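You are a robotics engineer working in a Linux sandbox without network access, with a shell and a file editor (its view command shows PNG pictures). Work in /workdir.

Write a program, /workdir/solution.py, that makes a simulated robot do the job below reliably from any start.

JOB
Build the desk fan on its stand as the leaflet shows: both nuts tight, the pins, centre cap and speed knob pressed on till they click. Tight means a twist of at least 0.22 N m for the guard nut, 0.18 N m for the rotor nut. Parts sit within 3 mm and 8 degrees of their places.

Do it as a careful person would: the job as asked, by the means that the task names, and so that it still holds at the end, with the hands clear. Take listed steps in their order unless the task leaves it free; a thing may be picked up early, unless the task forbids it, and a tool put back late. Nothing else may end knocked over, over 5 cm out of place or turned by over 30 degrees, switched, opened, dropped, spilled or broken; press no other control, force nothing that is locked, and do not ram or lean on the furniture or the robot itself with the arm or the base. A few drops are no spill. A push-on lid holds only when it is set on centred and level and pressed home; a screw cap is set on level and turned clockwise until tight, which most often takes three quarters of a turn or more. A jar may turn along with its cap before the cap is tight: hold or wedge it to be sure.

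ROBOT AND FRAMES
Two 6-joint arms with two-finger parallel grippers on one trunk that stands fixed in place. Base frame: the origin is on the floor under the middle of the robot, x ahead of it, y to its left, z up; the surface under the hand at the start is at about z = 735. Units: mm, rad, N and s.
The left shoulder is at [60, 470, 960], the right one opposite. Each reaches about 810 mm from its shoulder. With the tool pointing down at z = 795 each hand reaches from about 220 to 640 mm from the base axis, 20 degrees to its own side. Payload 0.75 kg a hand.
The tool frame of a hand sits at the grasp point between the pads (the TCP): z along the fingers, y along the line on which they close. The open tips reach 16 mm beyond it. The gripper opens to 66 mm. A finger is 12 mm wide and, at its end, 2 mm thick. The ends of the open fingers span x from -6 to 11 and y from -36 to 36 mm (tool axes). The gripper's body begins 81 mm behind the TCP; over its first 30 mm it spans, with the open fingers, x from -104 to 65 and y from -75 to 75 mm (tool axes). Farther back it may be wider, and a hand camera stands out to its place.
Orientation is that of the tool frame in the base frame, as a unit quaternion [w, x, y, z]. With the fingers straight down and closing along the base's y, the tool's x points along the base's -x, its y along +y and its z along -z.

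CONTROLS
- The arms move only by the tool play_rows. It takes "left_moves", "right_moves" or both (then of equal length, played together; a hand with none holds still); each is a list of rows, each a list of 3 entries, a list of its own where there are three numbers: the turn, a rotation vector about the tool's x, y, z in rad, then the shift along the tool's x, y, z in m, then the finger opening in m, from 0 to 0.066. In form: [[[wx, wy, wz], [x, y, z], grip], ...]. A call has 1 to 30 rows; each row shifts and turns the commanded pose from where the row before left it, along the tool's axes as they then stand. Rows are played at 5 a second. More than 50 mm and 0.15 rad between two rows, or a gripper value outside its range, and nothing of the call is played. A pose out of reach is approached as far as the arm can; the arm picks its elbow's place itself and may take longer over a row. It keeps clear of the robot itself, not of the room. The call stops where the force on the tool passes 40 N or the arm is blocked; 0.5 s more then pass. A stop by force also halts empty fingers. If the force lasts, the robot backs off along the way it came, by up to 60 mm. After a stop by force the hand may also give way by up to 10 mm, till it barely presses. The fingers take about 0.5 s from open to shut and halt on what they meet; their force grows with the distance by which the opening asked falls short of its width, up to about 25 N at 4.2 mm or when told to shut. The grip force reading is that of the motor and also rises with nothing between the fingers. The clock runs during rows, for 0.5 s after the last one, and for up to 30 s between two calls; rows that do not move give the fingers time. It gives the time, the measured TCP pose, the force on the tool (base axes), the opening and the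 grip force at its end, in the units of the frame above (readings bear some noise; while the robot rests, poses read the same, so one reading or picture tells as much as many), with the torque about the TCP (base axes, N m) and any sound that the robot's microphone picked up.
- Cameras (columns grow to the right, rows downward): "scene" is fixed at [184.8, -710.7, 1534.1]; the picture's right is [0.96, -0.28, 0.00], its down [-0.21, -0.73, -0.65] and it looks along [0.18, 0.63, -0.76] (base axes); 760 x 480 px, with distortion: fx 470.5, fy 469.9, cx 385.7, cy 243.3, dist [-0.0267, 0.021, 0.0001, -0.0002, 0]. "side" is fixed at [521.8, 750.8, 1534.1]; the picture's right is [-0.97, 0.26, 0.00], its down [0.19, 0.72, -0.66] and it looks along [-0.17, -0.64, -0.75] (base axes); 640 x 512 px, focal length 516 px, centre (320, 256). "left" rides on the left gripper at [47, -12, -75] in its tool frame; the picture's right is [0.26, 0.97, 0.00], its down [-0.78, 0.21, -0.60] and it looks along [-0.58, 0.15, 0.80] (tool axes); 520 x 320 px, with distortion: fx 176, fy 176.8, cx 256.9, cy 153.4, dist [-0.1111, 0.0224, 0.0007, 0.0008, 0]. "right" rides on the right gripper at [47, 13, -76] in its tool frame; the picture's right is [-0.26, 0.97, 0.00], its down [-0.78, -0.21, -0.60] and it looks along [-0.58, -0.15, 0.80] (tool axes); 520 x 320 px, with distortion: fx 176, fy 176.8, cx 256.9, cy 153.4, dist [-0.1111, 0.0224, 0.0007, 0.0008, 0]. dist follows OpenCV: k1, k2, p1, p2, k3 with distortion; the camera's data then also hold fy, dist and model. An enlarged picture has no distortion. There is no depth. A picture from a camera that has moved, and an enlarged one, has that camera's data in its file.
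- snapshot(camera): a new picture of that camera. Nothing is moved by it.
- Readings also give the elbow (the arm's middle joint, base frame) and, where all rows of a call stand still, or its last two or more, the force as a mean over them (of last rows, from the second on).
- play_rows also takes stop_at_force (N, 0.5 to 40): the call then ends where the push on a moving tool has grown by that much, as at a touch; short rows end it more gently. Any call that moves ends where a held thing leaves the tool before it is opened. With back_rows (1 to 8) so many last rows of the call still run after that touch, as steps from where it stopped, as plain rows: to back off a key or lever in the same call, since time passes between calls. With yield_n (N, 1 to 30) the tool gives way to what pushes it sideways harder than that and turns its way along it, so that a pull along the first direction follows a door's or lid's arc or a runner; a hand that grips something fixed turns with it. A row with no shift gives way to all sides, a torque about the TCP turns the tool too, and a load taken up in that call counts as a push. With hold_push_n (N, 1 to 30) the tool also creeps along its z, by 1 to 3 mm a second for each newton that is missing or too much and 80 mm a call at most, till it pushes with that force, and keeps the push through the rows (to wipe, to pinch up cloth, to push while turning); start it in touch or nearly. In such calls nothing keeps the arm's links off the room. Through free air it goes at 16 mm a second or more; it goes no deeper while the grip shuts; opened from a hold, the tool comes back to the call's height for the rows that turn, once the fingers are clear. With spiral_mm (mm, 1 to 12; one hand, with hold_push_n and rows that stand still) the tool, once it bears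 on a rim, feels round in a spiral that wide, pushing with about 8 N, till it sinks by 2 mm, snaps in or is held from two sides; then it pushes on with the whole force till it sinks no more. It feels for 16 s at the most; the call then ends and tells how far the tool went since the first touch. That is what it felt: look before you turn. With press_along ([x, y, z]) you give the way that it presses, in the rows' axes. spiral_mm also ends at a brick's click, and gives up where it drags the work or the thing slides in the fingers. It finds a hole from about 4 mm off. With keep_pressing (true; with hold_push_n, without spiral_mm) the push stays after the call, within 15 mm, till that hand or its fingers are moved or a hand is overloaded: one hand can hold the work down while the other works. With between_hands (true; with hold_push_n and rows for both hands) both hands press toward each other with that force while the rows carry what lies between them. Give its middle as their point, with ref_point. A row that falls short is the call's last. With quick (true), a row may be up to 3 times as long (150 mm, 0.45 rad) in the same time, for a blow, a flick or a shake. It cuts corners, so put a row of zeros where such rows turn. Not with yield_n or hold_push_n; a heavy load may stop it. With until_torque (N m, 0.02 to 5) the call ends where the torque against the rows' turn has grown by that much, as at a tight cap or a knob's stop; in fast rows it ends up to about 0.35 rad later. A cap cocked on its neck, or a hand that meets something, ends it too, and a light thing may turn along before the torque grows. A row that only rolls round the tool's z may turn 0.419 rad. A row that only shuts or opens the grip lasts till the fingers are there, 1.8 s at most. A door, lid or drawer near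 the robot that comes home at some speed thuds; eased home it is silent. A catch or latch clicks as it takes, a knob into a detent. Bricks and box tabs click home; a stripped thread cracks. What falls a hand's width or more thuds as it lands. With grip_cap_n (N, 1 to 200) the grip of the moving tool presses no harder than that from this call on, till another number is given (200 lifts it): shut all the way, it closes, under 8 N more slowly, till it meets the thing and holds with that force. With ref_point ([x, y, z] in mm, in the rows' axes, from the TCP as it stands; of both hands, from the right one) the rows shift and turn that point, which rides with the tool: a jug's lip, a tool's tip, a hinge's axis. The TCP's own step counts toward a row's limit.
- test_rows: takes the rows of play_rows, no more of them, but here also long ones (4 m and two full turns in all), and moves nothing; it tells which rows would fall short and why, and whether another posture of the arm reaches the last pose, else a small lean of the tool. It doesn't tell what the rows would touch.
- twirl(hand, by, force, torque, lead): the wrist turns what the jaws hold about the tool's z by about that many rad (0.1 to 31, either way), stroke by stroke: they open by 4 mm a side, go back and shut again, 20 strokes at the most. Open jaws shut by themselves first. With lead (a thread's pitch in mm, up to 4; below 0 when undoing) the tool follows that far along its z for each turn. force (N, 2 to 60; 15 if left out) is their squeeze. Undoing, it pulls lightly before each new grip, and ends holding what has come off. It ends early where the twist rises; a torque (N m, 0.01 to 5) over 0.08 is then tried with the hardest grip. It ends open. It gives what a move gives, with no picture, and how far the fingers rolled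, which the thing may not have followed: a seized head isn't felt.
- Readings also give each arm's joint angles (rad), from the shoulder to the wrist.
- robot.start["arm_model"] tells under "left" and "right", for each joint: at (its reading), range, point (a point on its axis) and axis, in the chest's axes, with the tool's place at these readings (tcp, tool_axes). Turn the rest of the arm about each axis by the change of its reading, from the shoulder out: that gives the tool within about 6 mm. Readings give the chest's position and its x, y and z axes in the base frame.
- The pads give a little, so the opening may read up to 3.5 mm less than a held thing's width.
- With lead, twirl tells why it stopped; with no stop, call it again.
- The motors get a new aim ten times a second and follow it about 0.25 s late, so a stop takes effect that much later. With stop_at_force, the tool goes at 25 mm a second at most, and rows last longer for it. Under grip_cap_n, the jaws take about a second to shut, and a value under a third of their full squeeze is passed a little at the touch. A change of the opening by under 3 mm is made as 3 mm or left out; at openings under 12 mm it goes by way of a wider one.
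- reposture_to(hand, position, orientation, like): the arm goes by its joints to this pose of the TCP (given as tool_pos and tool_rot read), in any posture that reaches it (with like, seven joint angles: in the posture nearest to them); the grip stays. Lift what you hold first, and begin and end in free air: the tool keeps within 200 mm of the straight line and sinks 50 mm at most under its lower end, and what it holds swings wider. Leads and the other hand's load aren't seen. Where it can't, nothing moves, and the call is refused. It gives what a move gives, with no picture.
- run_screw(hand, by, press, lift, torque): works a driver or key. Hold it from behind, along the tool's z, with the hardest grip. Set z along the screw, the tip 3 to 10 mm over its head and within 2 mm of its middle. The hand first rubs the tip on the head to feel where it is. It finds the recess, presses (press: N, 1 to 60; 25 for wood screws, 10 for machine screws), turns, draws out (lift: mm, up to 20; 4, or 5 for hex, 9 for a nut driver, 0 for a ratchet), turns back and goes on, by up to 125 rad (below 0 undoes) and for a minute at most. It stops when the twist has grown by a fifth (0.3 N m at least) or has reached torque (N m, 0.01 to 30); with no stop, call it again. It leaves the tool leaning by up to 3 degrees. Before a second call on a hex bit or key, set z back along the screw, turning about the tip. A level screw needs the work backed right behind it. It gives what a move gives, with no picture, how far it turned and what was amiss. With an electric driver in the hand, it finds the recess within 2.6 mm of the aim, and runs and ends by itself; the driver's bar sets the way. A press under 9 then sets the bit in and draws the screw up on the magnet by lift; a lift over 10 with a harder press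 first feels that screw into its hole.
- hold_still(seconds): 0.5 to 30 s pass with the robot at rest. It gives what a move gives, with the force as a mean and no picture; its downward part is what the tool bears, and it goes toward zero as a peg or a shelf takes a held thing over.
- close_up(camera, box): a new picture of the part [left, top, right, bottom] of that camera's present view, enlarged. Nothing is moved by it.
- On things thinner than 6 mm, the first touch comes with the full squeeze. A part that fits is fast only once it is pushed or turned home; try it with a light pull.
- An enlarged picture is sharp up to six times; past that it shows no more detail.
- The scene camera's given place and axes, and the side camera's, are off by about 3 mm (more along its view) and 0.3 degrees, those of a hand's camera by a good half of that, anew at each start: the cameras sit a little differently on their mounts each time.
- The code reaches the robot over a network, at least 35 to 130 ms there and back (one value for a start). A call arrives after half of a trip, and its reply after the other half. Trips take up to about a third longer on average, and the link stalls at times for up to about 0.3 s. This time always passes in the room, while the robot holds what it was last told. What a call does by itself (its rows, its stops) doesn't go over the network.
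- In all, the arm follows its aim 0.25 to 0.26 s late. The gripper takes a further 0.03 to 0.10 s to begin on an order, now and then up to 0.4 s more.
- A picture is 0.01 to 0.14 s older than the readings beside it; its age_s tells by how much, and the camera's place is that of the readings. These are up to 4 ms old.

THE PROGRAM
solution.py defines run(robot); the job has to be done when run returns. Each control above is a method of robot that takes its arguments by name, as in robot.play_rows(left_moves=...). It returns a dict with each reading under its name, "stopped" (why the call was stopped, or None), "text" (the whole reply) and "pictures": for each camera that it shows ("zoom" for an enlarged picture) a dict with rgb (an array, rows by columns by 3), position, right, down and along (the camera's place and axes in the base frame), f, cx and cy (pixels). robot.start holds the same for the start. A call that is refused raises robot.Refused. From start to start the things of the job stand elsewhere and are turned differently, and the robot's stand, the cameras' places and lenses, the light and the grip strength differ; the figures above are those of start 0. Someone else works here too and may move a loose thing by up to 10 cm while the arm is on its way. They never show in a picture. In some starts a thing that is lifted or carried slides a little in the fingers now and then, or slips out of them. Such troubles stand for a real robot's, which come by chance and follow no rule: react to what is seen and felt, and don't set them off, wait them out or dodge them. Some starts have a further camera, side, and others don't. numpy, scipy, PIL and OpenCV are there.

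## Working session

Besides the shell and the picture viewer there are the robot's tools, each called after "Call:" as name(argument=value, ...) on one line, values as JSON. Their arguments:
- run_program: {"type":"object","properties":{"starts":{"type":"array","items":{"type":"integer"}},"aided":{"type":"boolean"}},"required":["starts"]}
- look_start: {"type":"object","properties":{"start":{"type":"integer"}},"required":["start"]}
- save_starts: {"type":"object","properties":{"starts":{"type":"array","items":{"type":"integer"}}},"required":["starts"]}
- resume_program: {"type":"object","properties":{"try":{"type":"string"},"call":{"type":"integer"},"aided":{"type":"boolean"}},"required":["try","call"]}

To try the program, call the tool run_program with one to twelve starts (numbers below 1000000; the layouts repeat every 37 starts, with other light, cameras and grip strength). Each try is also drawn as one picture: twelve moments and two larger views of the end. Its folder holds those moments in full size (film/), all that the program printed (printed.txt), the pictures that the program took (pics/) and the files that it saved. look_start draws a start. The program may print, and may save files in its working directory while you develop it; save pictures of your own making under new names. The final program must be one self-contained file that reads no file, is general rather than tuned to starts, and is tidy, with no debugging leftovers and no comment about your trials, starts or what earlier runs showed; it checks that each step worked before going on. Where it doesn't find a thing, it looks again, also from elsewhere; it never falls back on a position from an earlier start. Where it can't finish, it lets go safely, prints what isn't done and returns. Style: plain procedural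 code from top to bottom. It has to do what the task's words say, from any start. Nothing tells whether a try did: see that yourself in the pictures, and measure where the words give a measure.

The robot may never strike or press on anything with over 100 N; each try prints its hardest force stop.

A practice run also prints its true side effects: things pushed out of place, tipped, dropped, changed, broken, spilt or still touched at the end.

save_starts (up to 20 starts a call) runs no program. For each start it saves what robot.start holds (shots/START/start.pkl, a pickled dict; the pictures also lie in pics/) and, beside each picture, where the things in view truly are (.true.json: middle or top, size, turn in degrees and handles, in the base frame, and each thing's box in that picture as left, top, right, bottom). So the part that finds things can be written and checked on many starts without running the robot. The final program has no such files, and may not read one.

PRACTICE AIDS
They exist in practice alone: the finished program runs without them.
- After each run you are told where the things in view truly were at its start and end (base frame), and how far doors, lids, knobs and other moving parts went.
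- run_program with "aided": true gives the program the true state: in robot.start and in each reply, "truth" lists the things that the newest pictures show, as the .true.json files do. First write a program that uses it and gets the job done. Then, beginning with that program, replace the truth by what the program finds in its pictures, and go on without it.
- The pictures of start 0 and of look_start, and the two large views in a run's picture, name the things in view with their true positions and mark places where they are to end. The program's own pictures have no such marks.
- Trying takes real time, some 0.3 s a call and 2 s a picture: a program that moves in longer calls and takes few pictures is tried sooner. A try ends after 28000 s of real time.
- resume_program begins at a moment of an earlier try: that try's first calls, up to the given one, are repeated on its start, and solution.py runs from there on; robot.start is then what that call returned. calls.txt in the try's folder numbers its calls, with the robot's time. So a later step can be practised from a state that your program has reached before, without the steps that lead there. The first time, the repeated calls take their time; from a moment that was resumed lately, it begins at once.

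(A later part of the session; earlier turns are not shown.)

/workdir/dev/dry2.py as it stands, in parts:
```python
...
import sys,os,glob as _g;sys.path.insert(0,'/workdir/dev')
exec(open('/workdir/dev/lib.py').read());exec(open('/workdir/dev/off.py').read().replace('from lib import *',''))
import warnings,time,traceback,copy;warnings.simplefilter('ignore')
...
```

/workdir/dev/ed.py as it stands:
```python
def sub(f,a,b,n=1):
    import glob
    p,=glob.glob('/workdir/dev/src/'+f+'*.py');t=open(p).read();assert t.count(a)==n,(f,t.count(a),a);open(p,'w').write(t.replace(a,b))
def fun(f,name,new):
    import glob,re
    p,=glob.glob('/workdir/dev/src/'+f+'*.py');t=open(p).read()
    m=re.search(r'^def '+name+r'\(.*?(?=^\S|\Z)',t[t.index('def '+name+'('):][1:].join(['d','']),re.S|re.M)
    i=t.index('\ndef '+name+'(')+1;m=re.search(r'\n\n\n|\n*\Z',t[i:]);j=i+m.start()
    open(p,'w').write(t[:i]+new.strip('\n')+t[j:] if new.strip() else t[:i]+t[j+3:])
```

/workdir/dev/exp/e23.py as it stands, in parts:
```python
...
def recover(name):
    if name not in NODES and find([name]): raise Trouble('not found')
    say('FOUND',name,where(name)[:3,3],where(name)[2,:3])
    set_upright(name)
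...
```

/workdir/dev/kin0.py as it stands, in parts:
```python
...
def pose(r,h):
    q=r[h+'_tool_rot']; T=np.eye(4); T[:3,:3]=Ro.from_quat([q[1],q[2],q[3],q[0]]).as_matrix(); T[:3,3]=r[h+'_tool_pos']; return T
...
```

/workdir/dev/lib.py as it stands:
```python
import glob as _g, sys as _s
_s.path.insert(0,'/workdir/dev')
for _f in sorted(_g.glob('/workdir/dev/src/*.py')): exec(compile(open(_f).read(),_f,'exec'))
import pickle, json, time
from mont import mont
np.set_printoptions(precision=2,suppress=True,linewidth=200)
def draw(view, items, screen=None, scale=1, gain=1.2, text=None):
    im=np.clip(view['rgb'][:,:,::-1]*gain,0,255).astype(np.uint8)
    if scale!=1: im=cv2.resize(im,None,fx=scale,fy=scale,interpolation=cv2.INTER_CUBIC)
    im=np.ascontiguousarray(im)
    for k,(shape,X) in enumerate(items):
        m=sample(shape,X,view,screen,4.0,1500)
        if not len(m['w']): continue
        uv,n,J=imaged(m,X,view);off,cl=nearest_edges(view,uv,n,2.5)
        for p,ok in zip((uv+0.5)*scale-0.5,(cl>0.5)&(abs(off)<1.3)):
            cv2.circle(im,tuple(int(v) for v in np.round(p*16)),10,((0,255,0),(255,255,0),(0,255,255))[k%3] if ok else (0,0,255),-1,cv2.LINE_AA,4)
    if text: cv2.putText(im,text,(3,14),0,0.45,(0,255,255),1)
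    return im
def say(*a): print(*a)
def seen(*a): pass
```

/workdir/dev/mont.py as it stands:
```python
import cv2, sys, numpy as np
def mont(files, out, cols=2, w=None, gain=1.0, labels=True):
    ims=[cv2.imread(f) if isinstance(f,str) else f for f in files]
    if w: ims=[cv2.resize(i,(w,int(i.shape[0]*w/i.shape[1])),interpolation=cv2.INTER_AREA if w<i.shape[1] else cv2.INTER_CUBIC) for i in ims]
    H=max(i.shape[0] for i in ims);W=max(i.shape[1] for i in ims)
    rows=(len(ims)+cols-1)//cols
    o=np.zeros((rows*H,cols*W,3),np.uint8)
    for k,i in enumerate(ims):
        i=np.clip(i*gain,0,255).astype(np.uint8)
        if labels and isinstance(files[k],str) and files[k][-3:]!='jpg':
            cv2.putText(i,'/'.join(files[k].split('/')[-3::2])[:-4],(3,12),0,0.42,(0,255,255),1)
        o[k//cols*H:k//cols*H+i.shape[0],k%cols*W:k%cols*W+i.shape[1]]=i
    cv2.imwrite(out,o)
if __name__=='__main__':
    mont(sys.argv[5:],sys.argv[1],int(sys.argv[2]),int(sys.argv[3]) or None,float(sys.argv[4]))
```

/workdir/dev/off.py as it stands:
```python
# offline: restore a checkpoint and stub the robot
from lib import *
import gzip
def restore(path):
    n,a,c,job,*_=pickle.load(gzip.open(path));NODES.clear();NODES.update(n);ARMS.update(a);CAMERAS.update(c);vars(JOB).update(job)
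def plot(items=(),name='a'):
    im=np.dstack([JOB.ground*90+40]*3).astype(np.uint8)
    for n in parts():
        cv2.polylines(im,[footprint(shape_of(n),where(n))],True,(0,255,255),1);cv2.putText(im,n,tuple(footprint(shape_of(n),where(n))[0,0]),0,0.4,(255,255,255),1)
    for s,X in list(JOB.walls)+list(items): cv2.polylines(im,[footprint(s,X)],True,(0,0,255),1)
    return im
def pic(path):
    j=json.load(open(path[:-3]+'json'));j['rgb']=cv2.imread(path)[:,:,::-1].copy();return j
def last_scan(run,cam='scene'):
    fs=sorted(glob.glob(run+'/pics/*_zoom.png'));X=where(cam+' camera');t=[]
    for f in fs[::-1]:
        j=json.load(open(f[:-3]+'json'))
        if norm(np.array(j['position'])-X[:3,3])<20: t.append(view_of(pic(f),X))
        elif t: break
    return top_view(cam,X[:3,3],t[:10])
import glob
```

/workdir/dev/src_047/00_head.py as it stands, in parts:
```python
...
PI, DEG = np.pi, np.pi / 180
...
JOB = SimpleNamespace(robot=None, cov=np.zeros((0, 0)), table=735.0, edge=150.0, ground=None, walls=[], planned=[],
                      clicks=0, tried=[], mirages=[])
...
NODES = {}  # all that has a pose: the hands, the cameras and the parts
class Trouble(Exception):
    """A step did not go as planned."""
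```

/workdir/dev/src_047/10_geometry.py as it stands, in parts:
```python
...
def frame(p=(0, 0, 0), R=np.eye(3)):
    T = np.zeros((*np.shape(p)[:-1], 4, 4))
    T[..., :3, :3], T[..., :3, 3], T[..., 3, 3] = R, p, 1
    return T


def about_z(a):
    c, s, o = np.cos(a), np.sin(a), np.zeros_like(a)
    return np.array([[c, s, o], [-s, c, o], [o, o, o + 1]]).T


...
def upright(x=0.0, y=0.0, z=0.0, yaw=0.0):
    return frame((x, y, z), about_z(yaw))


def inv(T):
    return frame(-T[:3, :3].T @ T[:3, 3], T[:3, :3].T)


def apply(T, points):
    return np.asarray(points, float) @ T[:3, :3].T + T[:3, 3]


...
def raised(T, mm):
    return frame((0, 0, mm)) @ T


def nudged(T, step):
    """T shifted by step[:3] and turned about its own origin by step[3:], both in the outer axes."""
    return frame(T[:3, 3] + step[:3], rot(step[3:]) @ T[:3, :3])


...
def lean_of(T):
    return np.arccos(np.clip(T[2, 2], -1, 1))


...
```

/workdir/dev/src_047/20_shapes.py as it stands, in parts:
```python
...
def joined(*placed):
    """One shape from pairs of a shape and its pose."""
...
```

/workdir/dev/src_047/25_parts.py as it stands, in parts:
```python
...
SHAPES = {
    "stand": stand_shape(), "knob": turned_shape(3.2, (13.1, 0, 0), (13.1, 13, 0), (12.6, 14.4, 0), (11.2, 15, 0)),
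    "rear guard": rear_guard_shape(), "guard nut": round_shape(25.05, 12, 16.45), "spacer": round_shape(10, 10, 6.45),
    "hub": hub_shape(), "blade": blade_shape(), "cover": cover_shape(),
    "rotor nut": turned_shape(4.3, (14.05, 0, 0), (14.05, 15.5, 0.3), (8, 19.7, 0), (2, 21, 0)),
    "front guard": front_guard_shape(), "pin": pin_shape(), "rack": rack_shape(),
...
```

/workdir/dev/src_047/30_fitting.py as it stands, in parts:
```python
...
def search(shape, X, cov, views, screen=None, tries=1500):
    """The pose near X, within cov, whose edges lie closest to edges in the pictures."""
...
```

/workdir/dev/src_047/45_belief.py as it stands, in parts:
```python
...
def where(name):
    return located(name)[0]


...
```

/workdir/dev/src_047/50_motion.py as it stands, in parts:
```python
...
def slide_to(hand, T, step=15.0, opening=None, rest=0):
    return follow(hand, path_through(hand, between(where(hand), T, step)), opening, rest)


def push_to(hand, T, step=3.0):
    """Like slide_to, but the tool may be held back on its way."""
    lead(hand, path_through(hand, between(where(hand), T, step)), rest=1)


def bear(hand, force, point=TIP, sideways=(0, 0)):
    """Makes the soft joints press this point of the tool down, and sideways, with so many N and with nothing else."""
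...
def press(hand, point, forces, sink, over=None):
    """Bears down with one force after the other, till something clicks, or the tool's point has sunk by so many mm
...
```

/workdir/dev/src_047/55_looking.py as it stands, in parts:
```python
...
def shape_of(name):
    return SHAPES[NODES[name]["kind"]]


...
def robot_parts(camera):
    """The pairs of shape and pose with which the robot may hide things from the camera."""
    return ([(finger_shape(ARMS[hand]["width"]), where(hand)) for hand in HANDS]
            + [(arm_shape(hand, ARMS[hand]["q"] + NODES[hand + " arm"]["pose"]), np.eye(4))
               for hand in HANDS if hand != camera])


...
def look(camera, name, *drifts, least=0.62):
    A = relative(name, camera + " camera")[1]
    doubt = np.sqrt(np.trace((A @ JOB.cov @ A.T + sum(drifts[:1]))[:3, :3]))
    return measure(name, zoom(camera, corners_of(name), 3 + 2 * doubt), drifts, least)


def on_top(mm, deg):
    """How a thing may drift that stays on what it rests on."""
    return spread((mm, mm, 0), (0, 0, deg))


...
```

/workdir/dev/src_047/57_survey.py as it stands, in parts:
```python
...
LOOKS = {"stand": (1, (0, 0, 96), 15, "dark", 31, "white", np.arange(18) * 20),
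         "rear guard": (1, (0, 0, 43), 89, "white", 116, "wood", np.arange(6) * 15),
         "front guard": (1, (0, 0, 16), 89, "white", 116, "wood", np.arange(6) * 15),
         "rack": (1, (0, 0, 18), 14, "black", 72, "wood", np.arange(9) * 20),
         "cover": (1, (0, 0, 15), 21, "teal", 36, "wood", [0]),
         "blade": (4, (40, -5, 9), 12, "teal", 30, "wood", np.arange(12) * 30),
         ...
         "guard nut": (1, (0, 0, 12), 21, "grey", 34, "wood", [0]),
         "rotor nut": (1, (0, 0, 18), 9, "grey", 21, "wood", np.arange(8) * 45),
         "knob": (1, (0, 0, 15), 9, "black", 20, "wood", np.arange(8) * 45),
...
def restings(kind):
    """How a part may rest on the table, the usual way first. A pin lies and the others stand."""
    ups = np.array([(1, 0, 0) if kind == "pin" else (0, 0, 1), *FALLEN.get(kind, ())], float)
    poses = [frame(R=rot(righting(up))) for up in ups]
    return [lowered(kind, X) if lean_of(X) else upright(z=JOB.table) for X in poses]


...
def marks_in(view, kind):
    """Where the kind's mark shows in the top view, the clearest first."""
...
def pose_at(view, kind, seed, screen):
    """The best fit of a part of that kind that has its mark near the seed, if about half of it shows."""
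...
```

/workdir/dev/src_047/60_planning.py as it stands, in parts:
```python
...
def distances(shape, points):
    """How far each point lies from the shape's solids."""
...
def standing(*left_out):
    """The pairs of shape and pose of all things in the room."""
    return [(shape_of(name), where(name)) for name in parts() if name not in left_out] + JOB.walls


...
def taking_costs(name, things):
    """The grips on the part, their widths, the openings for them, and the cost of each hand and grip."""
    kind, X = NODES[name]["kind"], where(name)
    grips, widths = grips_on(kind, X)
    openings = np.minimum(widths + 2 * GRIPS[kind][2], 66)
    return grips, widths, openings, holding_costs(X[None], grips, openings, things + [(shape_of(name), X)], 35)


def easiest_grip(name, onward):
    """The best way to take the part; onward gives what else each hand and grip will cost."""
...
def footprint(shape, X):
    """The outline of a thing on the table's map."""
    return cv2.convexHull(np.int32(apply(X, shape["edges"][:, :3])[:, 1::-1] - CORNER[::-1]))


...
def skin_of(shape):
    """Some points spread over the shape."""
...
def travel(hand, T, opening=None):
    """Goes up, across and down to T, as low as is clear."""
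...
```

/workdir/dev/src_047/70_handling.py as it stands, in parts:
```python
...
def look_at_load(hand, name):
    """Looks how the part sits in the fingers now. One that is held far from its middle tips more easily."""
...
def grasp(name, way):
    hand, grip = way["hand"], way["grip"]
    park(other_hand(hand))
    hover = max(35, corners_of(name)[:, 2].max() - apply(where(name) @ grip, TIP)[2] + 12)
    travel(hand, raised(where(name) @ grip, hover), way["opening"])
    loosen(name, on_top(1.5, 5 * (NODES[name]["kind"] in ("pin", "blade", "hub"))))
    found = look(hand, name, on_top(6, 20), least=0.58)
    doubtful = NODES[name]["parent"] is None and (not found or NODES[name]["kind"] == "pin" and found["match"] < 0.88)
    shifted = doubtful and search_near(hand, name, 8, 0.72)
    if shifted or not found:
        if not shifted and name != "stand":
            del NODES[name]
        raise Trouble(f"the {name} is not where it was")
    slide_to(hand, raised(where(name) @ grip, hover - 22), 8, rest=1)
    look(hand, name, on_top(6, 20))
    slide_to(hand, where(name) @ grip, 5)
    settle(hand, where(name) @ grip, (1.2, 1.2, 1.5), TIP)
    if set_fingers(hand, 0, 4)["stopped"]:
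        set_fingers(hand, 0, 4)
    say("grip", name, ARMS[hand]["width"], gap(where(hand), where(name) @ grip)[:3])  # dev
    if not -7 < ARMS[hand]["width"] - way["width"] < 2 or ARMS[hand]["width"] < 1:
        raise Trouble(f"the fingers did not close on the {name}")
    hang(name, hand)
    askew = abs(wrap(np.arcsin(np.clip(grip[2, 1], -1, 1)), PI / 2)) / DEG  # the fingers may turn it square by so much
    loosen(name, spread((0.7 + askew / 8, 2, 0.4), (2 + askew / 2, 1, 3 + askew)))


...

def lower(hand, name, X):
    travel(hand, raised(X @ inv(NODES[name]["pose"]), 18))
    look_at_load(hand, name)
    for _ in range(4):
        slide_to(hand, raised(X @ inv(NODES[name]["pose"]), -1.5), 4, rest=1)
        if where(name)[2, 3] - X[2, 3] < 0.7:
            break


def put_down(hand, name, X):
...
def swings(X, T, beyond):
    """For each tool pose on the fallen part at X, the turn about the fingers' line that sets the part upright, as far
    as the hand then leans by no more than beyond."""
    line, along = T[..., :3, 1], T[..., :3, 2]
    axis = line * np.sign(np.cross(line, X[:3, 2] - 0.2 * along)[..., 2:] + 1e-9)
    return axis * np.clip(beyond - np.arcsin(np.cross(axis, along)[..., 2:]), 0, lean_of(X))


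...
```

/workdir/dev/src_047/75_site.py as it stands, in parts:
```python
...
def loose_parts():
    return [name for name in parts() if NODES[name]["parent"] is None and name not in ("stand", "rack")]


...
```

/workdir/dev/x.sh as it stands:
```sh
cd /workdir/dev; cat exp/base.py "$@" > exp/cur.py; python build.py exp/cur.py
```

```bash
cd /workdir/dev; export OMP_NUM_THREADS=1; cat > /tmp/e1.py <<'EOF'
import sys;sys.path.insert(0,'/workdir/dev')
from ed import *
fun('57','sightings','''def distinct(shape, fits, taken):
    """The fits, the best first, without those that fall on a better one or on a taken pair of shape and pose."""
    kept = []
    for found in sorted(fits, key=lambda f: -f["match"]):
        others = joined(*taken, *[(shape, f["pose"]) for f in kept])
        if np.median(distances(others, apply(found["pose"], skin_of(shape)))) > 4.5:
            kept.append(found)
    return kept


def sightings(view, kind, wanted, taken):
    """Up to so many poses of parts of that kind in the top view, apart from the taken pairs of shape and pose."""
    screen, seeds = joined(*taken, *robot_parts(view["camera"])), marks_in(view, kind)
    seeds = seeds[(distances(joined(*taken), seeds) > 4) & (seeds[:, 0] > JOB.edge - 25)]
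    found = []
    for seed in seeds[:wanted + 6]:
        if all(norm(place - seed) > 20 for place in JOB.mirages + [apply(f["pose"], LOOKS[kind][1]) for f in found]):
            f = pose_at(view, kind, seed, screen)
            say("  seed", kind, seed.round(), round(f["match"], 2), round(f["count"]))  # dev
            found = distinct(SHAPES[kind], found + [f] * (f["match"] > 0.6 and f["count"] > 10), taken)
        if sum(f["match"] > 0.8 for f in found) == wanted:
            break
    return [f["pose"] for f in found[:wanted]]
''')
EOF
python /tmp/e1.py; sed -i 's/found + \[f\] \* (f\["match"\] > 0.6 and f\["count"\] > 10), taken)/found + [f], taken) if f["match"] > 0.6 and f["count"] > 10 else found/' src/57_survey.py; grep -n "distinct(" src/57_survey.py
cat > /tmp/t2.py <<'EOF'
import sys;sys.path.insert(0,'/workdir/dev')
exec(open('/workdir/dev/lib.py').read());exec(open('/workdir/dev/off.py').read().replace('from lib import *',''))
import warnings;warnings.simplefilter('ignore')
rng=np.random.default_rng(0);R={}
for s in (11,13,44,49,8,77,80,17):
    restore(f'/workdir/runs/047_start{s}/ck_hub.pkl.gz');JOB.tried=[]
    for name in ('blade 1','cover','rotor nut','pin 1','cap'):
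        X0=where(name);free=JOB.ground.copy()
        for n in loose_parts()+['stand','rack']:
            if n!=name and n in NODES:
                fp=footprint(shape_of(n),where(n));cv2.fillConvexPoly(free,fp,0);cv2.polylines(free,[fp],True,0,16)
        k=0
        while k<25:
            r=rng.uniform(60,190);a=rng.uniform(0,7);p=where('stand')[:3,3]+(r*np.cos(a),r*np.sin(a),0)
            X=frame((p[0],p[1],X0[2,3]),about_z(rng.uniform(0,7))@X0[:3,:3])
            m=np.zeros_like(free);cv2.fillConvexPoly(m,footprint(shape_of(name),X),1)
            if not m.any() or (m&(1-free)).any(): continue
            k+=1;NODES[name]['pose']=X
            c=taking_costs(name,standing(name))[3].min()
            R.setdefault((name,int(r//25)*25),[]).append(c==np.inf)
        NODES[name]['pose']=X0
for k in sorted(R): print(k,len(R[k]),round(np.mean(R[k]),2))
EOF
time python /tmp/t2.py
```

```text
125:def distinct(shape, fits, taken):
144:            found = distinct(SHAPES[kind], found + [f], taken) if f["match"] > 0.6 and f["count"] > 10 else found
('blade 1', 75) 18 0.72
('blade 1', 100) 39 0.49
('blade 1', 125) 50 0.3
('blade 1', 150) 55 0.16
('blade 1', 175) 38 0.16
('cap', 75) 3 0.67
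('cap', 100) 62 0.39
('cap', 125) 40 0.22
('cap', 150) 56 0.09
('cap', 175) 39 0.1
('cover', 100) 55 0.33
('cover', 125) 54 0.19
('cover', 150) 48 0.15
('cover', 175) 43 0.05
('pin 1', 75) 12 0.67
('pin 1', 100) 54 0.5
('pin 1', 125) 49 0.27
('pin 1', 150) 59 0.07
('pin 1', 175) 26 0.0
('rotor nut', 75) 11 0.55
('rotor nut', 100) 43 0.4
('rotor nut', 125) 47 0.11
('rotor nut', 150) 66 0.14
('rotor nut', 175) 33 0.03
real	4m22.743s
user	3m57.754s
sys	0m0.350s
```

```bash
cd /workdir; for r in 031 033 043 045 047; do dev/TT $r | grep -E "not where it was" | cut -c1-110; done
```

```text
031_start11 [stand ] 67.6 c81 TROUBLE the blade 3 is not where it was
031_start13 [pin 4] 1353.5 c1478 TROUBLE the pin 4 is not where it was
031_start16 [hub ] 554.4 c511 TROUBLE the hub is not where it was
031_start47 [knob ] 219.5 c166 TROUBLE the knob is not where it was
031_start51 [pin 4] 1403.9 c1485 TROUBLE the pin 4 is not where it was
031_start79 [rear guard] 240.3 c215 TROUBLE the rear guard is not where it was
031_start80 [stand ] 50.3 c67 TROUBLE the hub is not where it was
033_start115 [blade 4] 656.0 c780 TROUBLE the blade 4 is not where it was
033_start18 [pin 4] 1362.6 c1575 TROUBLE the pin 4 is not where it was
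033_start18 [pin 4] 1385.6 c1599 TROUBLE the pin 4 is not where it was
033_start18 [pin 4] 1406.9 c1623 TROUBLE the pin 4 is not where it was
033_start18 [pin 4] 1455.8 c1664 TROUBLE the pin 4 is not where it was
033_start18 [pin 4] 1478.5 c1688 TROUBLE the pin 4 is not where it was
033_start2 [stand ] 50.8 c69 TROUBLE the blade 3 is not where it was
033_start7 [blade 3] 749.4 c841 TROUBLE the blade 3 is not where it was
033_start9 [stand ] 50.8 c68 TROUBLE the cap is not where it was
043_start12 [stand ] 52.9 c79 TROUBLE the blade 3 is not where it was
043_start151 [guard nut] 222.6 c219 TROUBLE the guard nut is not where it was
043_start4 [stand ] 78.2 c83 TROUBLE the blade 4 is not where it was
045_start11 [spacer ] 528.5 c536 TROUBLE the spacer is not where it was
045_start11 [spacer ] 561.6 c597 TROUBLE the spacer is not where it was
045_start11 [spacer ] 595.0 c658 TROUBLE the spacer is not where it was
045_start11 [spacer ] 619.6 c712 TROUBLE the spacer is not where it was
045_start11 [spacer ] 653.9 c773 TROUBLE the spacer is not where it was
045_start13 [blade 2] 682.6 c805 TROUBLE the blade 2 is not where it was
045_start13 [blade 2] 708.7 c851 TROUBLE the blade 2 is not where it was
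045_start13 [blade 2] 735.4 c896 TROUBLE the blade 2 is not where it was
045_start15 [pin 3] 1456.7 c1489 TROUBLE the pin 3 is not where it was
045_start16 [stand ] 134.3 c110 TROUBLE the pin 2 is not where it was
045_start16 [knob ] 294.4 c264 TROUBLE the knob is not where it was
045_start51 [rear guard] 276.4 c203 TROUBLE the guard nut is not where it was
047_start11 [stand ] 51.8 c64 TROUBLE the blade 4 is not where it was
047_start11 [blade 4] 774.7 c742 TROUBLE the blade 4 is not where it was
047_start13 [guard nut] 240.8 c216 TROUBLE the guard nut is not where it was
047_start17 [knob ] 184.1 c156 TROUBLE the knob is not where it was
047_start17 [pin 4] 1593.0 c1517 TROUBLE the pin 4 is not where it was
```

```bash
cd /workdir/dev; export OMP_NUM_THREADS=1; cat > /tmp/t2.py <<'EOF'
import sys;sys.path.insert(0,'/workdir/dev')
exec(open('/workdir/dev/lib.py').read());exec(open('/workdir/dev/off.py').read().replace('from lib import *',''))
import warnings;warnings.simplefilter('ignore')
rng=np.random.default_rng(int(sys.argv[1]));R={}
T0,L0=TILTS,LYING_TILTS
for s in eval(sys.argv[2]):
    restore(f'/workdir/runs/047_start{s}/ck_hub.pkl.gz');JOB.tried=[]
    for name in ('blade 1','cover','rotor nut','pin 1'):
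        X0=where(name);free=JOB.ground.copy()
        for n in loose_parts()+['stand','rack']:
            if n!=name and n in NODES:
                fp=footprint(shape_of(n),where(n));cv2.fillConvexPoly(free,fp,0);cv2.polylines(free,[fp],True,0,16)
        k=0
        while k<14:
            r=rng.uniform(80,160);a=rng.uniform(0,7);p=where('stand')[:3,3]+(r*np.cos(a),r*np.sin(a),0)
            X=frame((p[0],p[1],X0[2,3]),about_z(rng.uniform(0,7))@X0[:3,:3])
            m=np.zeros_like(free);cv2.fillConvexPoly(m,footprint(shape_of(name),X),1)
            if not m.any() or (m&(1-free)).any(): continue
            k+=1;NODES[name]['pose']=X;res=[]
            for TILTS,LYING_TILTS in ((T0,L0),((-15,-28),(-45,)),((56,),(54,)),((65,),(63,)),((-38,-47),(-54,))):
                res.append(res[-1] if res and not res[0] else taking_costs(name,standing(name))[3].min()==np.inf)
            R.setdefault(name,[]).append([res[0]]+[res[0] and x for x in res[1:]]+[all(res)])
        NODES[name]['pose']=X0
for k in sorted(R): print(k,len(R[k]),np.mean(R[k],0).round(2))
EOF
(python /tmp/t2.py 0 "(11,13,44,49)" > /tmp/o1 &  python /tmp/t2.py 1 "(8,77,80,17)" > /tmp/o2; wait); cat /tmp/o1 /tmp/o2
```

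```text
blade 1 56 [0.45 0.38 0.41 0.45 0.41 0.32]
cover 56 [0.16 0.16 0.16 0.16 0.14 0.14]
pin 1 56 [0.29 0.29 0.25 0.29 0.29 0.25]
rotor nut 56 [0.21 0.2  0.2  0.21 0.21 0.18]
blade 1 56 [0.36 0.32 0.29 0.36 0.32 0.27]
cover 56 [0.3  0.29 0.25 0.3  0.25 0.2 ]
pin 1 56 [0.54 0.54 0.48 0.54 0.54 0.48]
rotor nut 56 [0.34 0.34 0.25 0.34 0.27 0.21]
```

```bash
cd /workdir; grep -n -B14 -A8 "F at 40" runs/047_start93/log.txt | cut -c1-190; echo; sed -n '/===== rear guard/,/===== guard nut/p' runs/047_start77/log.txt | grep -v "see.*scene\|see.*side" | cut -c1-170 | head -60
```

```text
 221.5 c192 ===== rear guard
 221.5 c192 PLAN rear guard left cost 0.18 True [395. -62. 830.] tilt [0. 0.]
 234.0 c194   see 068 left rear guard m0.90 n678 s1  [-1.2  1.2 -0.6] [0.  0.2 0.1]
 235.4 c196   see 069 left rear guard m0.91 n578 s0  [ 0. -0.  0.] [-0.1  0.1  0. ]
 239.2 c199 grip rear guard 3.0 [-1.46  1.15 -0.03]
 240.7 c201   see 070 left rear guard m0.89 n609 s4  [ 7.8  1.3 -0.4] [-0.1 -0.1  4.5]
 245.1 c203   see 071 left rear guard m0.85 n607 s0  [ 0.1  0.2 -0.5] [0.2 0.1 0.1]
 245.1 c205   see 073 left stand m0.65 n403 s1 BAD [-0.5 -1.4  0.8] [-0.1  0.   0. ]
 245.1 c207   see 075 left rear guard m0.86 n676 s0  [ 0.  -0.  -0.1] [0. 0. 0.]
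 248.6 c209   see 076 left rear guard m0.83 n587 s0  [ 0.   0.  -0.1] [-0.  0.  0.]
 248.6 c211   see 078 left stand m0.68 n439 s1  [ 0.1 -0.6  0.1] [ 0.1 -0.   0.1]
 248.6 c213   see 080 left rear guard m0.84 n670 s0  [0.  0.1 0. ] [ 0.1 -0.  -0. ]
 251.6 c215   see 081 left rear guard m0.82 n565 s0  [0.  0.1 0.1] [0. 0. 0.]
 251.6 c216   see 082 left stand m0.70 n515 s1  [ 0.3 -0.2 -0.6] [0.1 0.  0.2]
 256.9 c222 lined up False rear guard rel [  0.41   1.17 101.42] [-0.1 -0.3 90. ]
 258.7 c223 pushed rear guard rel [ 1.18  1.   96.16] [ 0.1 -0.5 90. ]
 259.7 c224 bear 4 [-5.9  9.1  2.7] [-0.83  1.9  -3.62]
 259.7 c225   see 083 left rear guard m0.83 n542 s8  [ 0.3 -1.1  2.9] [-1.7 -0.3  0.1]
 259.7 c226   see 084 left stand m0.71 n573 s1  [-0.5  0.  -0.5] [0.1 0.1 0.1]
 259.7 c226 load rear guard rel [ 0.33  0.84 95.75] [-0.7 -1.2 90.1] [0.91 1.15 1.24]
 264.4 c231   see 086 left stand m0.68 n445 s1  [ 0.4 -0.6 -0. ] [-0.  -0.1 -0. ]
 264.4 c233   see 088 left rear guard m0.82 n679 s3  [ 0.7  2.2 -1.8] [ 0.2 -0.1 -0. ]
 264.4 c234   see 089 left rear guard m0.82 n680 s4  [-0.1  0.2 -0.2] [ 0.2  0.  -0. ]
 264.4 c235 DONE rear guard rel [ 0.77  2.57 95.86] [-2.2  2.1 90.7] [2.68 1.26 2.82] [True, True]
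 264.4 c235 TROUBLE the rear guard does not sit right
 275.9 c257 GONE []
 275.9 c257 PLAN rear guard right cost 0.04 True [395. -61. 830.] tilt [3. 0.]
 289.3 c259   see 107 right rear guard m0.86 n668 s1  [ 0.6 -0.3  0.8] [-0.  0. -0.]
 290.9 c261   see 108 right rear guard m0.87 n572 s0  [-0.1  0.2  0.2] [0.1 0.  0.1]
 293.7 c263 grip rear guard 3.0 [ 0.98 -0.62  0.59]
 295.3 c265   see 109 right rear guard m0.90 n465 s4  [-1.4 -2.   0.3] [ 0.3 -0.7 -2.1]
 297.3 c267   see 110 right rear guard m0.91 n483 s0  [-0.2 -0.3  0.1] [-0.  -0.  -0.1]
 297.3 c269   see 112 right stand m0.82 n393 s1  [ 0.5 -0.4 -0.8] [-0.1  0.  -0.2]
 297.3 c271   see 114 right rear guard m0.91 n580 s0  [-0. -0.  0.] [ 0.  -0.1 -0. ]
 300.8 c273   see 115 right rear guard m0.91 n467 s0  [-0.1 -0.1  0.2] [-0.  -0.1 -0.1]
 300.8 c275   see 117 right stand m0.77 n383 s1  [ 0.5 -0.1  0.6] [-0.  -0.   0.1]
 300.8 c277   see 119 right rear guard m0.90 n569 s1  [-0.   0.   0.1] [ 0.1 -0.1 -0. ]
 303.8 c279   see 120 right rear guard m0.90 n467 s0  [ 0.1 -0.   0. ] [ 0.1 -0.1 -0. ]
 303.8 c280   see 121 right stand m0.78 n388 s1  [ 0.2 -0.5 -0.5] [-0.1 -0.  -0.1]
 308.4 c285 lined up False rear guard rel [  0.12   1.92 101.62] [-0.1 -0.1 89.7]
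 310.1 c286 pushed rear guard rel [-0.51  0.46 93.43] [-0.1 -0.1 90. ]
 310.1 c287   see 122 right rear guard m0.89 n435 s2  [ 0.1 -0.8  1.4] [-0.3 -0.5 -0.4]
 310.1 c288   see 123 right stand m0.77 n417 s1  [ 0.  -0.1 -0.6] [-0.1  0.1 -0.1]
 310.1 c288 load rear guard rel [ 0.21  0.7  94.95] [ 0.2 -0.7 89.8] [0.73 0.35 0.72]
 314.5 c293   see 125 right stand m0.77 n441 s1  [-0.2  0.3 -0.9] [0.1 0.1 0.1]
 314.5 c295   see 127 right rear guard m0.87 n617 s1  [ 0.2 -0.1 -0.5] [ 0.1  0.  -0.1]
 314.5 c296   see 128 right rear guard m0.86 n612 s1  [ 0.1 -0.  -0.3] [ 0.1  0.  -0. ]
 314.5 c297 DONE rear guard rel [ 0.76  0.48 94.57] [-0.1 -0.1 89.8] [ 0.9  -0.03  0.21] [True, True]
 314.5 c297 CHECKPOINT rear guard real 496
 314.5 c297 ===== guard nut
```

```bash
cd /workdir; sed -n '/===== pin 2/,/===== pin 3/p' runs/047_start17/log.txt | grep -v "see.*scene\|see.*side\|see.*stand\|see.*guard" | cut -c1-170 | head -50; echo; grep -B8 -A3 "did not close" runs/047_start116/log.txt | cut -c1-170
```

```text
1266.2 c1233 ===== pin 2
1266.2 c1233 PLAN pin 2 right cost 3.12 True [375.  70. 885.] tilt [28. 63.]
1285.2 c1236   see 592 right pin 2 m0.98 n83 s2  [-0.4 -0.1  0.3] [0.2 2.9 0.5]
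1286.8 c1238   see 593 right pin 2 m0.93 n83 s4  [ 0.6 -0.4  1.9] [ 2.5 -3.9 -0.1]
1291.3 c1242 grip pin 2 11.5 [0.45 0.43 0.79]
1292.9 c1244   see 594 right pin 2 m0.98 n82 s4  [ 0.1 -0.7  2.7] [ 1.5 -3.8  1.4]
1298.3 c1246   see 595 right pin 2 m0.94 n86 s1  [ 0.6 -1.4  0.2] [ 0.5  0.  -1. ]
1298.3 c1252   see 601 right pin 2 m0.88 n118 s1  [ 0.4 -0.9  0.1] [0.2 0.1 1.2]
1301.3 c1254   see 602 right pin 2 m0.92 n83 s0  [ 0.2 -0.3  0. ] [0.2 0.3 0.4]
1301.3 c1260   see 608 right pin 2 m0.95 n117 s0  [ 0.1 -0.2  0. ] [ 0.   0.2 -0.7]
1304.4 c1262   see 609 right pin 2 m0.96 n82 s1  [-0.1 -0.1  0. ] [ 0.1 -0.1  5.2]
1305.9 c1265 lined up True pin 2 rel [-70.06 -70.89 160.42] [  -0.2    0.4 -119.7]
1307.5 c1266 pushed pin 2 rel [-68.13 -71.47 159.57] [   0.6    0.5 -120.2]
1308.7 c1267 bear 4 [5.6 3.9 8.1] [ 0.72 -2.85 -6.08]
1308.7 c1268   see 612 right pin 2 m0.93 n67 s1  [ 0.2 -0.6  0.2] [-0.1  0.  -4.4]
1308.7 c1270 load pin 2 rel [-71.42 -73.37 153.73] [  -0.6    0.1 -121.4] [3.19 8.26 0.39]
1311.0 c1271 down pin 2 rel [-69.38 -73.3  153.59] [   0.7    0.4 -120.6]
1312.5 c1272 bear 7 [ 6.4  7.1 13.9] [ 0.17 -0.63 -0.09]
1329.3 c1273   < play_rows None ['the right tool went since the first touch: [-6.0, -4.0, -5.1]']
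1331.5 c1274 spiral pin 2 rel [-78.26 -70.92 147.83] [  -2.6   -2.1 -121.5]
1335.0 c1277 LOW -12.965227660215646
1336.0 c1283   see 619 right pin 2 m0.90 n70 s20  [2.3 7.  5.3] [ 3.2 -1.1  3. ]
1336.0 c1284 DONE pin 2 rel [-74.47 -70.61 151.59] [  -0.2   -3.5 -120.3] [4.47 6.1  2.97] [True, False]
1336.0 c1284 TROUBLE the pin 2 does not sit right
1349.7 c1295 GONE ['pin 3', 'pin 4']
1349.7 c1305   seed pin [405. 393. 741.] 0.13 8
1355.5 c1312   seed pin [ 225. -321.  741.] 0.0 0
1355.5 c1312   seed pin [380. 345. 741.] 0.32 9
1355.5 c1312   seed pin [478. -28. 741.] 0.01 7
1355.5 c1312   seed pin [ 229. -381.  741.] 0.0 0
1371.3 c1326   seed pin [ 376. -120.  741.] 0.0 0
1391.3 c1346   seed pin [ 230. -387.  741.] 0.94 18
1391.3 c1346   seed pin [ 227. -327.  741.] 0.94 18
1391.3 c1346 PLAN pin 2 left cost 0.06 True [372.  74. 884.] tilt [3. 0.]
1399.2 c1349   see 626 left pin 2 m0.97 n68 s2  [-0.3  1.7 -2.3] [ 0.5 -0.1  2.7]
1400.5 c1351   see 627 left pin 2 m0.91 n71 s1  [ 0.4  0.1 -1.2] [ 0.2 -0.3  1.6]
1405.8 c1356 grip pin 2 11.5 [ 0.16 -0.61  0.17]
1407.4 c1358   see 628 left pin 2 m0.94 n59 s1  [ 0.8 -0.1 -0.3] [-1.   0.2 -5.1]
1409.2 c1360   see 629 left pin 2 m0.98 n62 s0  [ 0.1 -0.1 -0.2] [ 0.3 -0.2  2.3]
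1409.2 c1366   see 635 left pin 2 m0.96 n85 s0  [-0.  -0.   0.1] [-0.1 -0.1  0.4]
1412.3 c1368   see 636 left pin 2 m0.98 n62 s0  [ 0.1 -0.1 -0.2] [ 0.2 -0.2  1.9]
1412.3 c1374   see 642 left pin 2 m0.97 n86 s0  [-0. -0.  0.] [-0.1 -0.1  1.5]
1415.3 c1376   see 643 left pin 2 m0.98 n64 s0  [ 0.1 -0.  -0.1] [ 0.  -0.1  0.5]
1420.6 c1384 lined up False pin 2 rel [-70.94 -71.16 161.85] [   0.     0.6 -150.2]
1422.3 c1385 pushed pin 2 rel [-69.97 -70.34 151.36] [  -0.2    0.  -150.4]
1422.3 c1386   see 646 left pin 2 m0.98 n62 s0  [ 0.1 -0.  -0.1] [ 0.2 -0.2  2.6]
1422.3 c1388 load pin 2 rel [-69.89 -70.52 151.56] [  -0.     0.  -149.9] [0.65 6.11 0.14]
1424.5 c1389 down pin 2 rel [-70.59 -70.81 148.97] [  -0.4   -0.5 -150.3]
1425.4 c1390 bear 7 [-0.7 -0.3 11.9] [-0.11  0.15 -0.  ]
1429.6 c1398   see 653 left pin 2 m0.93 n88 s1  [-0.8 -0.6 -1.5] [-1.4 -0.1  1.8]

 683.1 c702   see 365 side blade 1 m0.94 n150 s1  [-0.5 -2.   1.8] [ 0.1 -0.1 -0.1]
 683.1 c702 DONE blade 1 rel [  0.66  16.55 125.14] [-1.5  1.4 90.1] [0.43 0.24 1.92] [True, True, True]
 683.1 c702 CHECKPOINT blade 1 real 1058
 683.1 c702 ===== blade 2
 683.1 c702 PLAN blade 2 right cost 0.21 True [341. -21. 860.] tilt [0. 0.]
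 693.6 c704   see 366 right blade 2 m0.88 n193 s1  [ 0.9 -1.2  0.5] [-0.1 -0.   0.4]
 695.2 c706   see 367 right blade 2 m0.04 n199 s0 BAD [-0. -0.  0.] [-0.  -0.  -0.1]
 699.1 c709 grip blade 2 0.0 [-2.57 -1.27  0.4 ]
 699.1 c709 TROUBLE the fingers did not close on the blade 2
 710.2 c716   see 368 scene stand m0.87 n386 s0  [-0.1  0.5 -0.7] [ 0.   0.  -0.1]
 710.2 c717   see 369 side stand m0.81 n392 s1  [ 0.2  0.5 -0.5] [ 0.  -0.   0.1]
 710.2 c718   see 370 scene rear guard m0.93 n711 s0  [ 0.1 -0.4  0.5] [ 0.  -0.   0.1]
```

```bash
cd /workdir; grep -n -B8 -A8 "stopped in row" runs/047_start93/log.txt | cut -c1-260; python - <<'EOF'
import glob,re
M=[]
for f in glob.glob('/workdir/runs/04[357]_start*/log.txt'):
    L=[l for l in open(f) if '  < ' not in l]
    for i,l in enumerate(L):
        if re.search(r'c\d+ grip ',l):
            m=re.search(r'see \d+ \w+ (.*) m([\d.]+) n(\d+)',L[i-1])
            if m: M.append((float(m[2]),int(m[3]),m[1],f.split('/')[-2]))
M.sort();print(len(M),M[:22])
EOF
```

```text
72- 116.2 c120 LOW -11.680003612257565
73- 117.2 c122   see 041 left blade 2 m0.86 n117 s15  [15.  -1.5  3. ] [ 0.2 -0.7 -6.2]
74- 117.2 c122 ASIDE spacer left cost 2.06 [475. 386. 735.]
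75- 126.2 c124   see 042 left spacer m0.92 n139 s0  [1.2 0.8 0.5] [0.1 0.  0.2]
76- 127.5 c126   see 043 left spacer m0.96 n144 s0  [ 0.2 -0.1  0.3] [ 0.1 -0.  -1.6]
77- 132.0 c130 grip spacer 17.7 [ 1.59  0.29 -0.55]
78- 133.5 c132   see 044 left spacer m0.99 n154 s0  [-0.6 -0.8  0.6] [ 0.2  0.1 -3.3]
79- 137.8 c134   see 045 left spacer m1.00 n159 s0  [-0.2 -0.   0.4] [0.2 0.2 2.2]
80: 142.6 c138   < play_rows stopped in row 1 (left hand): the force on the tool passed its limit at 40 N (the readings are from after the stop); the commanded pose is now the measured one []
81- 143.7 c140   see 046 left spacer m0.96 n146 s1  [ 0.2 -0.5  1.6] [ 0.  -0.2 -1.5]
82- 152.4 c142   see 047 left stand m0.87 n678 s0  [0.9 0.2 0.5] [ 0.  -0.   0.1]
83- 154.0 c144   see 048 left stand m0.87 n680 s0  [-0.2  0.2  0.1] [ 0.  0. -0.]
84- 158.6 c146 grip stand 31.0 [-0.11  0.23  0.24]
85- 168.3 c148 slid tip [361.7 145.4 836.1] w 30.8 F [  9.6  -6.5 -13.3] pre [ 1.4 -5.4 12.2]
86- 173.8 c153   see 049 scene stand m0.91 n762 s1  [ 0.3 -2.8 -1.7] [ 0.  -0.   4.3]
87- 173.8 c154   see 050 side stand m0.88 n757 s4  [-0.4  0.3  1.3] [-0.2  0.  -0. ]
88- 173.8 c155   see 051 left stand m0.89 n694 s1  [-1.   1.2 -0.6] [0.2 0.2 0.2]
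--
280- 406.4 c410   see 195 left rear guard m0.93 n621 s2  [-0.2  0.2 -0.2] [ 0.1 -0.   0.2]
281- 406.4 c411   see 196 left guard nut m0.92 n276 s0  [-0.2 -0.1  0. ] [0.  0.1 1.2]
282- 406.4 c412   see 197 scene rear guard m0.92 n705 s2  [ 0.2 -0.1  0.1] [ 0.  -0.   0.2]
283- 406.4 c413   see 198 scene guard nut m0.96 n156 s1  [ 0.5 -1.3  1.7] [-0.3 -0.1  4.9]
284- 406.4 c414   see 199 side rear guard m0.90 n711 s2  [0.  0.6 0.5] [ 0.  -0.   0.1]
285- 406.4 c415   see 200 side guard nut m0.85 n176 s1  [-0.5  1.4  1.5] [0.3 0.  1. ]
286- 406.4 c415 NUT guard nut rel [-0.11  0.13 98.62] [0.1 0.  0.1] stand rel [356.77 147.82 735.08] [-0.1 -0.  75.2]
287- 412.8 c418 regrip [0.58 0.09 0.65] 48.6
288: 422.4 c419   < play_rows stopped in row 25 (left hand): the torque grew by the amount asked; the commanded pose is now the measured one []
289- 424.9 c421 twist 0.09 6.0
290- 426.1 c422 twist 0.26 5.9
291- 427.2 c423 twist -0.02 5.2
292- 428.4 c424 twist -0.0 4.9
293- 429.6 c425 twist 0.01 4.5
294- 431.2 c426 twist 0.04 4.0
295- 432.4 c427 twist 0.05 3.6
296- 433.5 c428 twist 0.04 3.3
--
831- 929.2 c1100   see 629 left rear guard m0.91 n693 s2  [-0.4  0.1 -0. ] [-0. -0.  0.]
832- 929.2 c1101   see 630 left rotor nut m0.90 n115 s0  [-0.2  0.1 -0.4] [ 0.2 -0.  -1.2]
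833- 929.2 c1102   see 631 scene rear guard m0.93 n739 s0  [ 0.  -0.1  0.1] [-0. -0.  0.]
834- 929.2 c1103   see 632 scene rotor nut m0.99 n67 s0  [ 0.1 -0.   0.3] [-0.   0.1  0.8]
835- 929.2 c1104   see 633 side rear guard m0.92 n744 s0  [0.  0.2 0.1] [ 0. -0.  0.]
836- 929.2 c1105   see 634 side rotor nut m0.96 n79 s0  [ 0.1 -0.5 -0.3] [-0.3 -0.   0.7]
837- 929.2 c1105 NUT rotor nut rel [ -0.05   0.01 154.05] [ 0. -0.  0.] stand rel [354.6  147.49 735.07] [-0.1 -0.  73.5]
838- 935.5 c1108 regrip [-0.77  0.66 -0.54] 26.8
839: 939.5 c1109   < play_rows stopped in row 13 (left hand): the torque grew by the amount asked; the commanded pose is now the measured one []
840- 941.8 c1111 twist 0.1 7.8
841- 943.0 c1112 twist 0.12 7.8
842- 944.2 c1113 twist 0.12 7.8
843- 945.4 c1114 twist 0.14 7.8
844- 946.5 c1115 twist 0.19 7.7
845- 947.7 c1116 twist 0.17 7.6
846- 948.9 c1117 twist 0.18 7.6
847- 950.1 c1118 twist 0.27 7.6
--
866- 972.1 c1140   see 638 left rear guard m0.90 n692 s1  [-0.1  0.2  0. ] [-0.  -0.1  0. ]
867- 972.1 c1141   see 639 left rotor nut m0.89 n116 s1  [-0.1 -0.2 -0.1] [-0.4  0.1 -0.2]
868- 972.1 c1142   see 640 scene rear guard m0.93 n739 s0  [ 0.  -0.1  0.1] [-0. -0.  0.]
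869- 972.1 c1143   see 641 scene rotor nut m0.94 n45 s0  [ 0.4 -0.8  1.2] [-0.   0.1 -1. ]
870- 972.1 c1144   see 642 side rear guard m0.90 n746 s1  [0.  0.2 0.1] [ 0. -0.  0.]
871- 972.1 c1145   see 643 side rotor nut m0.86 n51 s0  [ 0.6 -2.1 -2.1] [-0.2 -0.1  0.7]
872- 972.1 c1145 NUT rotor nut rel [ -0.16   0.04 153.68] [-0.   0.2 -0. ] stand rel [354.95 147.7  735.07] [-0.1 -0.  73.5]
873- 978.2 c1148 regrip [-0.6  -0.12 -1.08] 26.6
874: 979.2 c1149   < play_rows stopped in row 3 (left hand): the torque grew by the amount asked; the commanded pose is now the measured one []
875- 981.5 c1151 twist 0.09 8.3
876- 982.7 c1152 twist 0.18 8.2
877- 983.9 c1153 twist 0.2 8.1
878- 985.1 c1154 twist 0.21 8.0
879- 986.2 c1155 twist 0.24 7.8
880- 987.4 c1156 twist 0.23 7.7
881- 988.6 c1157 twist 0.33 7.5
882- 989.7 c1158 twist 0.29 7.5
900 [(0.04, 199, 'blade 2', '047_start116'), (0.71, 93, 'rotor nut', '047_start77'), (0.72, 93, 'rotor nut', '043_start151'), (0.73, 80, 'pin 3', '043_start6'), (0.74, 72, 'knob', '043_start10'), (0.74, 93, 'rotor nut', '045_start15'), (0.74, 231, 'blade 2', '045_start13'), (0.75, 77, 'pin 3', '043_start151'), (0.75, 80, 'pin 3', '047_start80'), (0.76, 78, 'pin 3', '047_start8'), (0.76, 93, 'rotor nut', '045_start47'), (0.77, 77, 'pin 4', '043_start6'), (0.77, 244, 'blade 3', '047_start80'), (0.77, 544, 'front guard', '045_start8'), (0.78, 78, 'pin 3', '043_start154'), (0.78, 81, 'pin 3', '043_start5'), (0.79, 74, 'pin 4', '047_start80'), (0.79, 77, 'pin 4', '043_start154'), (0.79, 78, 'pin 2', '045_start8'), (0.79, 81, 'pin 2', '047_start16'), (0.79, 93, 'rotor nut', '047_start49'), (0.79, 541, 'front guard', '045_start46')]
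```

```bash
cd /workdir/dev; cat > /tmp/e1.py <<'EOF'
import sys;sys.path.insert(0,'/workdir/dev')
from ed import *
fun('70','lower','''def lower(hand, name, X):
    travel(hand, raised(X @ inv(NODES[name]["pose"]), 18))
    look_at_load(hand, name)
    slide_to(hand, raised(X @ inv(NODES[name]["pose"]), 5), 4, rest=1)
    push_to(hand, raised(X @ inv(NODES[name]["pose"]), -1.5))
    say("lowered", where(name)[:3, 3] - X[:3, 3])  # dev
    press(hand, NODES[name]["pose"][:3, 3], (2, 4), where(name)[2, 3] - X[2, 3] - 0.7)
    bear(hand, 0)
''')
sub('70','''    slide_to(hand, raised(where(name) @ grip, hover - 22), 8, rest=1)
    look(hand, name, on_top(6, 20))
''','''    slide_to(hand, raised(where(name) @ grip, hover - 22), 8, rest=1)
    if not look(hand, name, on_top(6, 20), least=0.55):
        raise Trouble(f"the {name} is no longer where it was")
''')
EOF
python /tmp/e1.py
```

```text
(no output)
```

```bash
cd /workdir/dev; export OMP_NUM_THREADS=1; cat > /tmp/t2.py <<'EOF'
import sys;sys.path.insert(0,'/workdir/dev')
exec(open('/workdir/dev/lib.py').read());exec(open('/workdir/dev/off.py').read().replace('from lib import *',''))
import warnings;warnings.simplefilter('ignore')
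rng=np.random.default_rng(0)
restore(f'/workdir/runs/047_start80/ck_hub.pkl.gz');JOB.tried=[]
for name,k in (('knob',1),('knob',2),('blade 1',1),('blade 1',2),('blade 1',5),('pin 1',1)):
    out=[]
    for i in range(6):
        X=upright(rng.uniform(330,640),rng.uniform(-520,-420) if i%2 else rng.uniform(560,600),0,rng.uniform(0,7))@restings(NODES[name]['kind'])[k]
        NODES[name].update(pose=X,parent=None);b=30*DEG
        try: way=easiest_grip(name, lambda grips: 4 * (abs(grips[:, 2, 1]) - norm(swings(X, X @ grips, b), axis=1)))
        except Trouble: out.append('none');continue
        s=swings(X,X@way['grip'],b);Y=nudged(X,np.r_[0,0,0,s])
        out.append('%d>%d hand %d>%d'%(lean_of(X)/DEG,lean_of(Y)/DEG,180-lean_of(X@way['grip'])/DEG,180-lean_of(Y@way['grip'])/DEG))
    print(name,k,out)
EOF
python /tmp/t2.py; sed -i "s/    if name not in NODES and find/    if name not in NODES and find/" exp/e23.py; ./x.sh exp/e23.py
```

```text
knob 1 ['90>45 hand 15>29', '90>60 hand 0>29', '90>60 hand 0>30', '90>45 hand 15>29', '90>14 hand 47>29', '90>60 hand 0>30']
knob 2 ['180>112 hand 38>29', '180>121 hand 28>30', '180>102 hand 47>30', '180>102 hand 47>30', '180>103 hand 47>29', '180>103 hand 47>30']
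blade 1 1 ['44>6 hand 28>16', '44>10 hand 15>29', '44>11 hand 15>29', '44>16 hand 0>30', '44>20 hand 0>30', '44>10 hand 15>29']
blade 1 2 ['90>13 hand 47>30', '90>45 hand 15>30', '90>23 hand 37>30', '90>35 hand 28>30', '90>32 hand 28>30', '90>32 hand 28>30']
blade 1 5 ['154>87 hand 38>30', 'none', '154>88 hand 38>30', '154>78 hand 47>30', '154>86 hand 38>30', '154>97 hand 28>30']
pin 1 1 ['180>103 hand 47>29', '180>103 hand 47>30', '180>112 hand 38>29', '180>135 hand 15>30', '180>102 hand 47>30', '180>102 hand 47>30']
2536 lines
```

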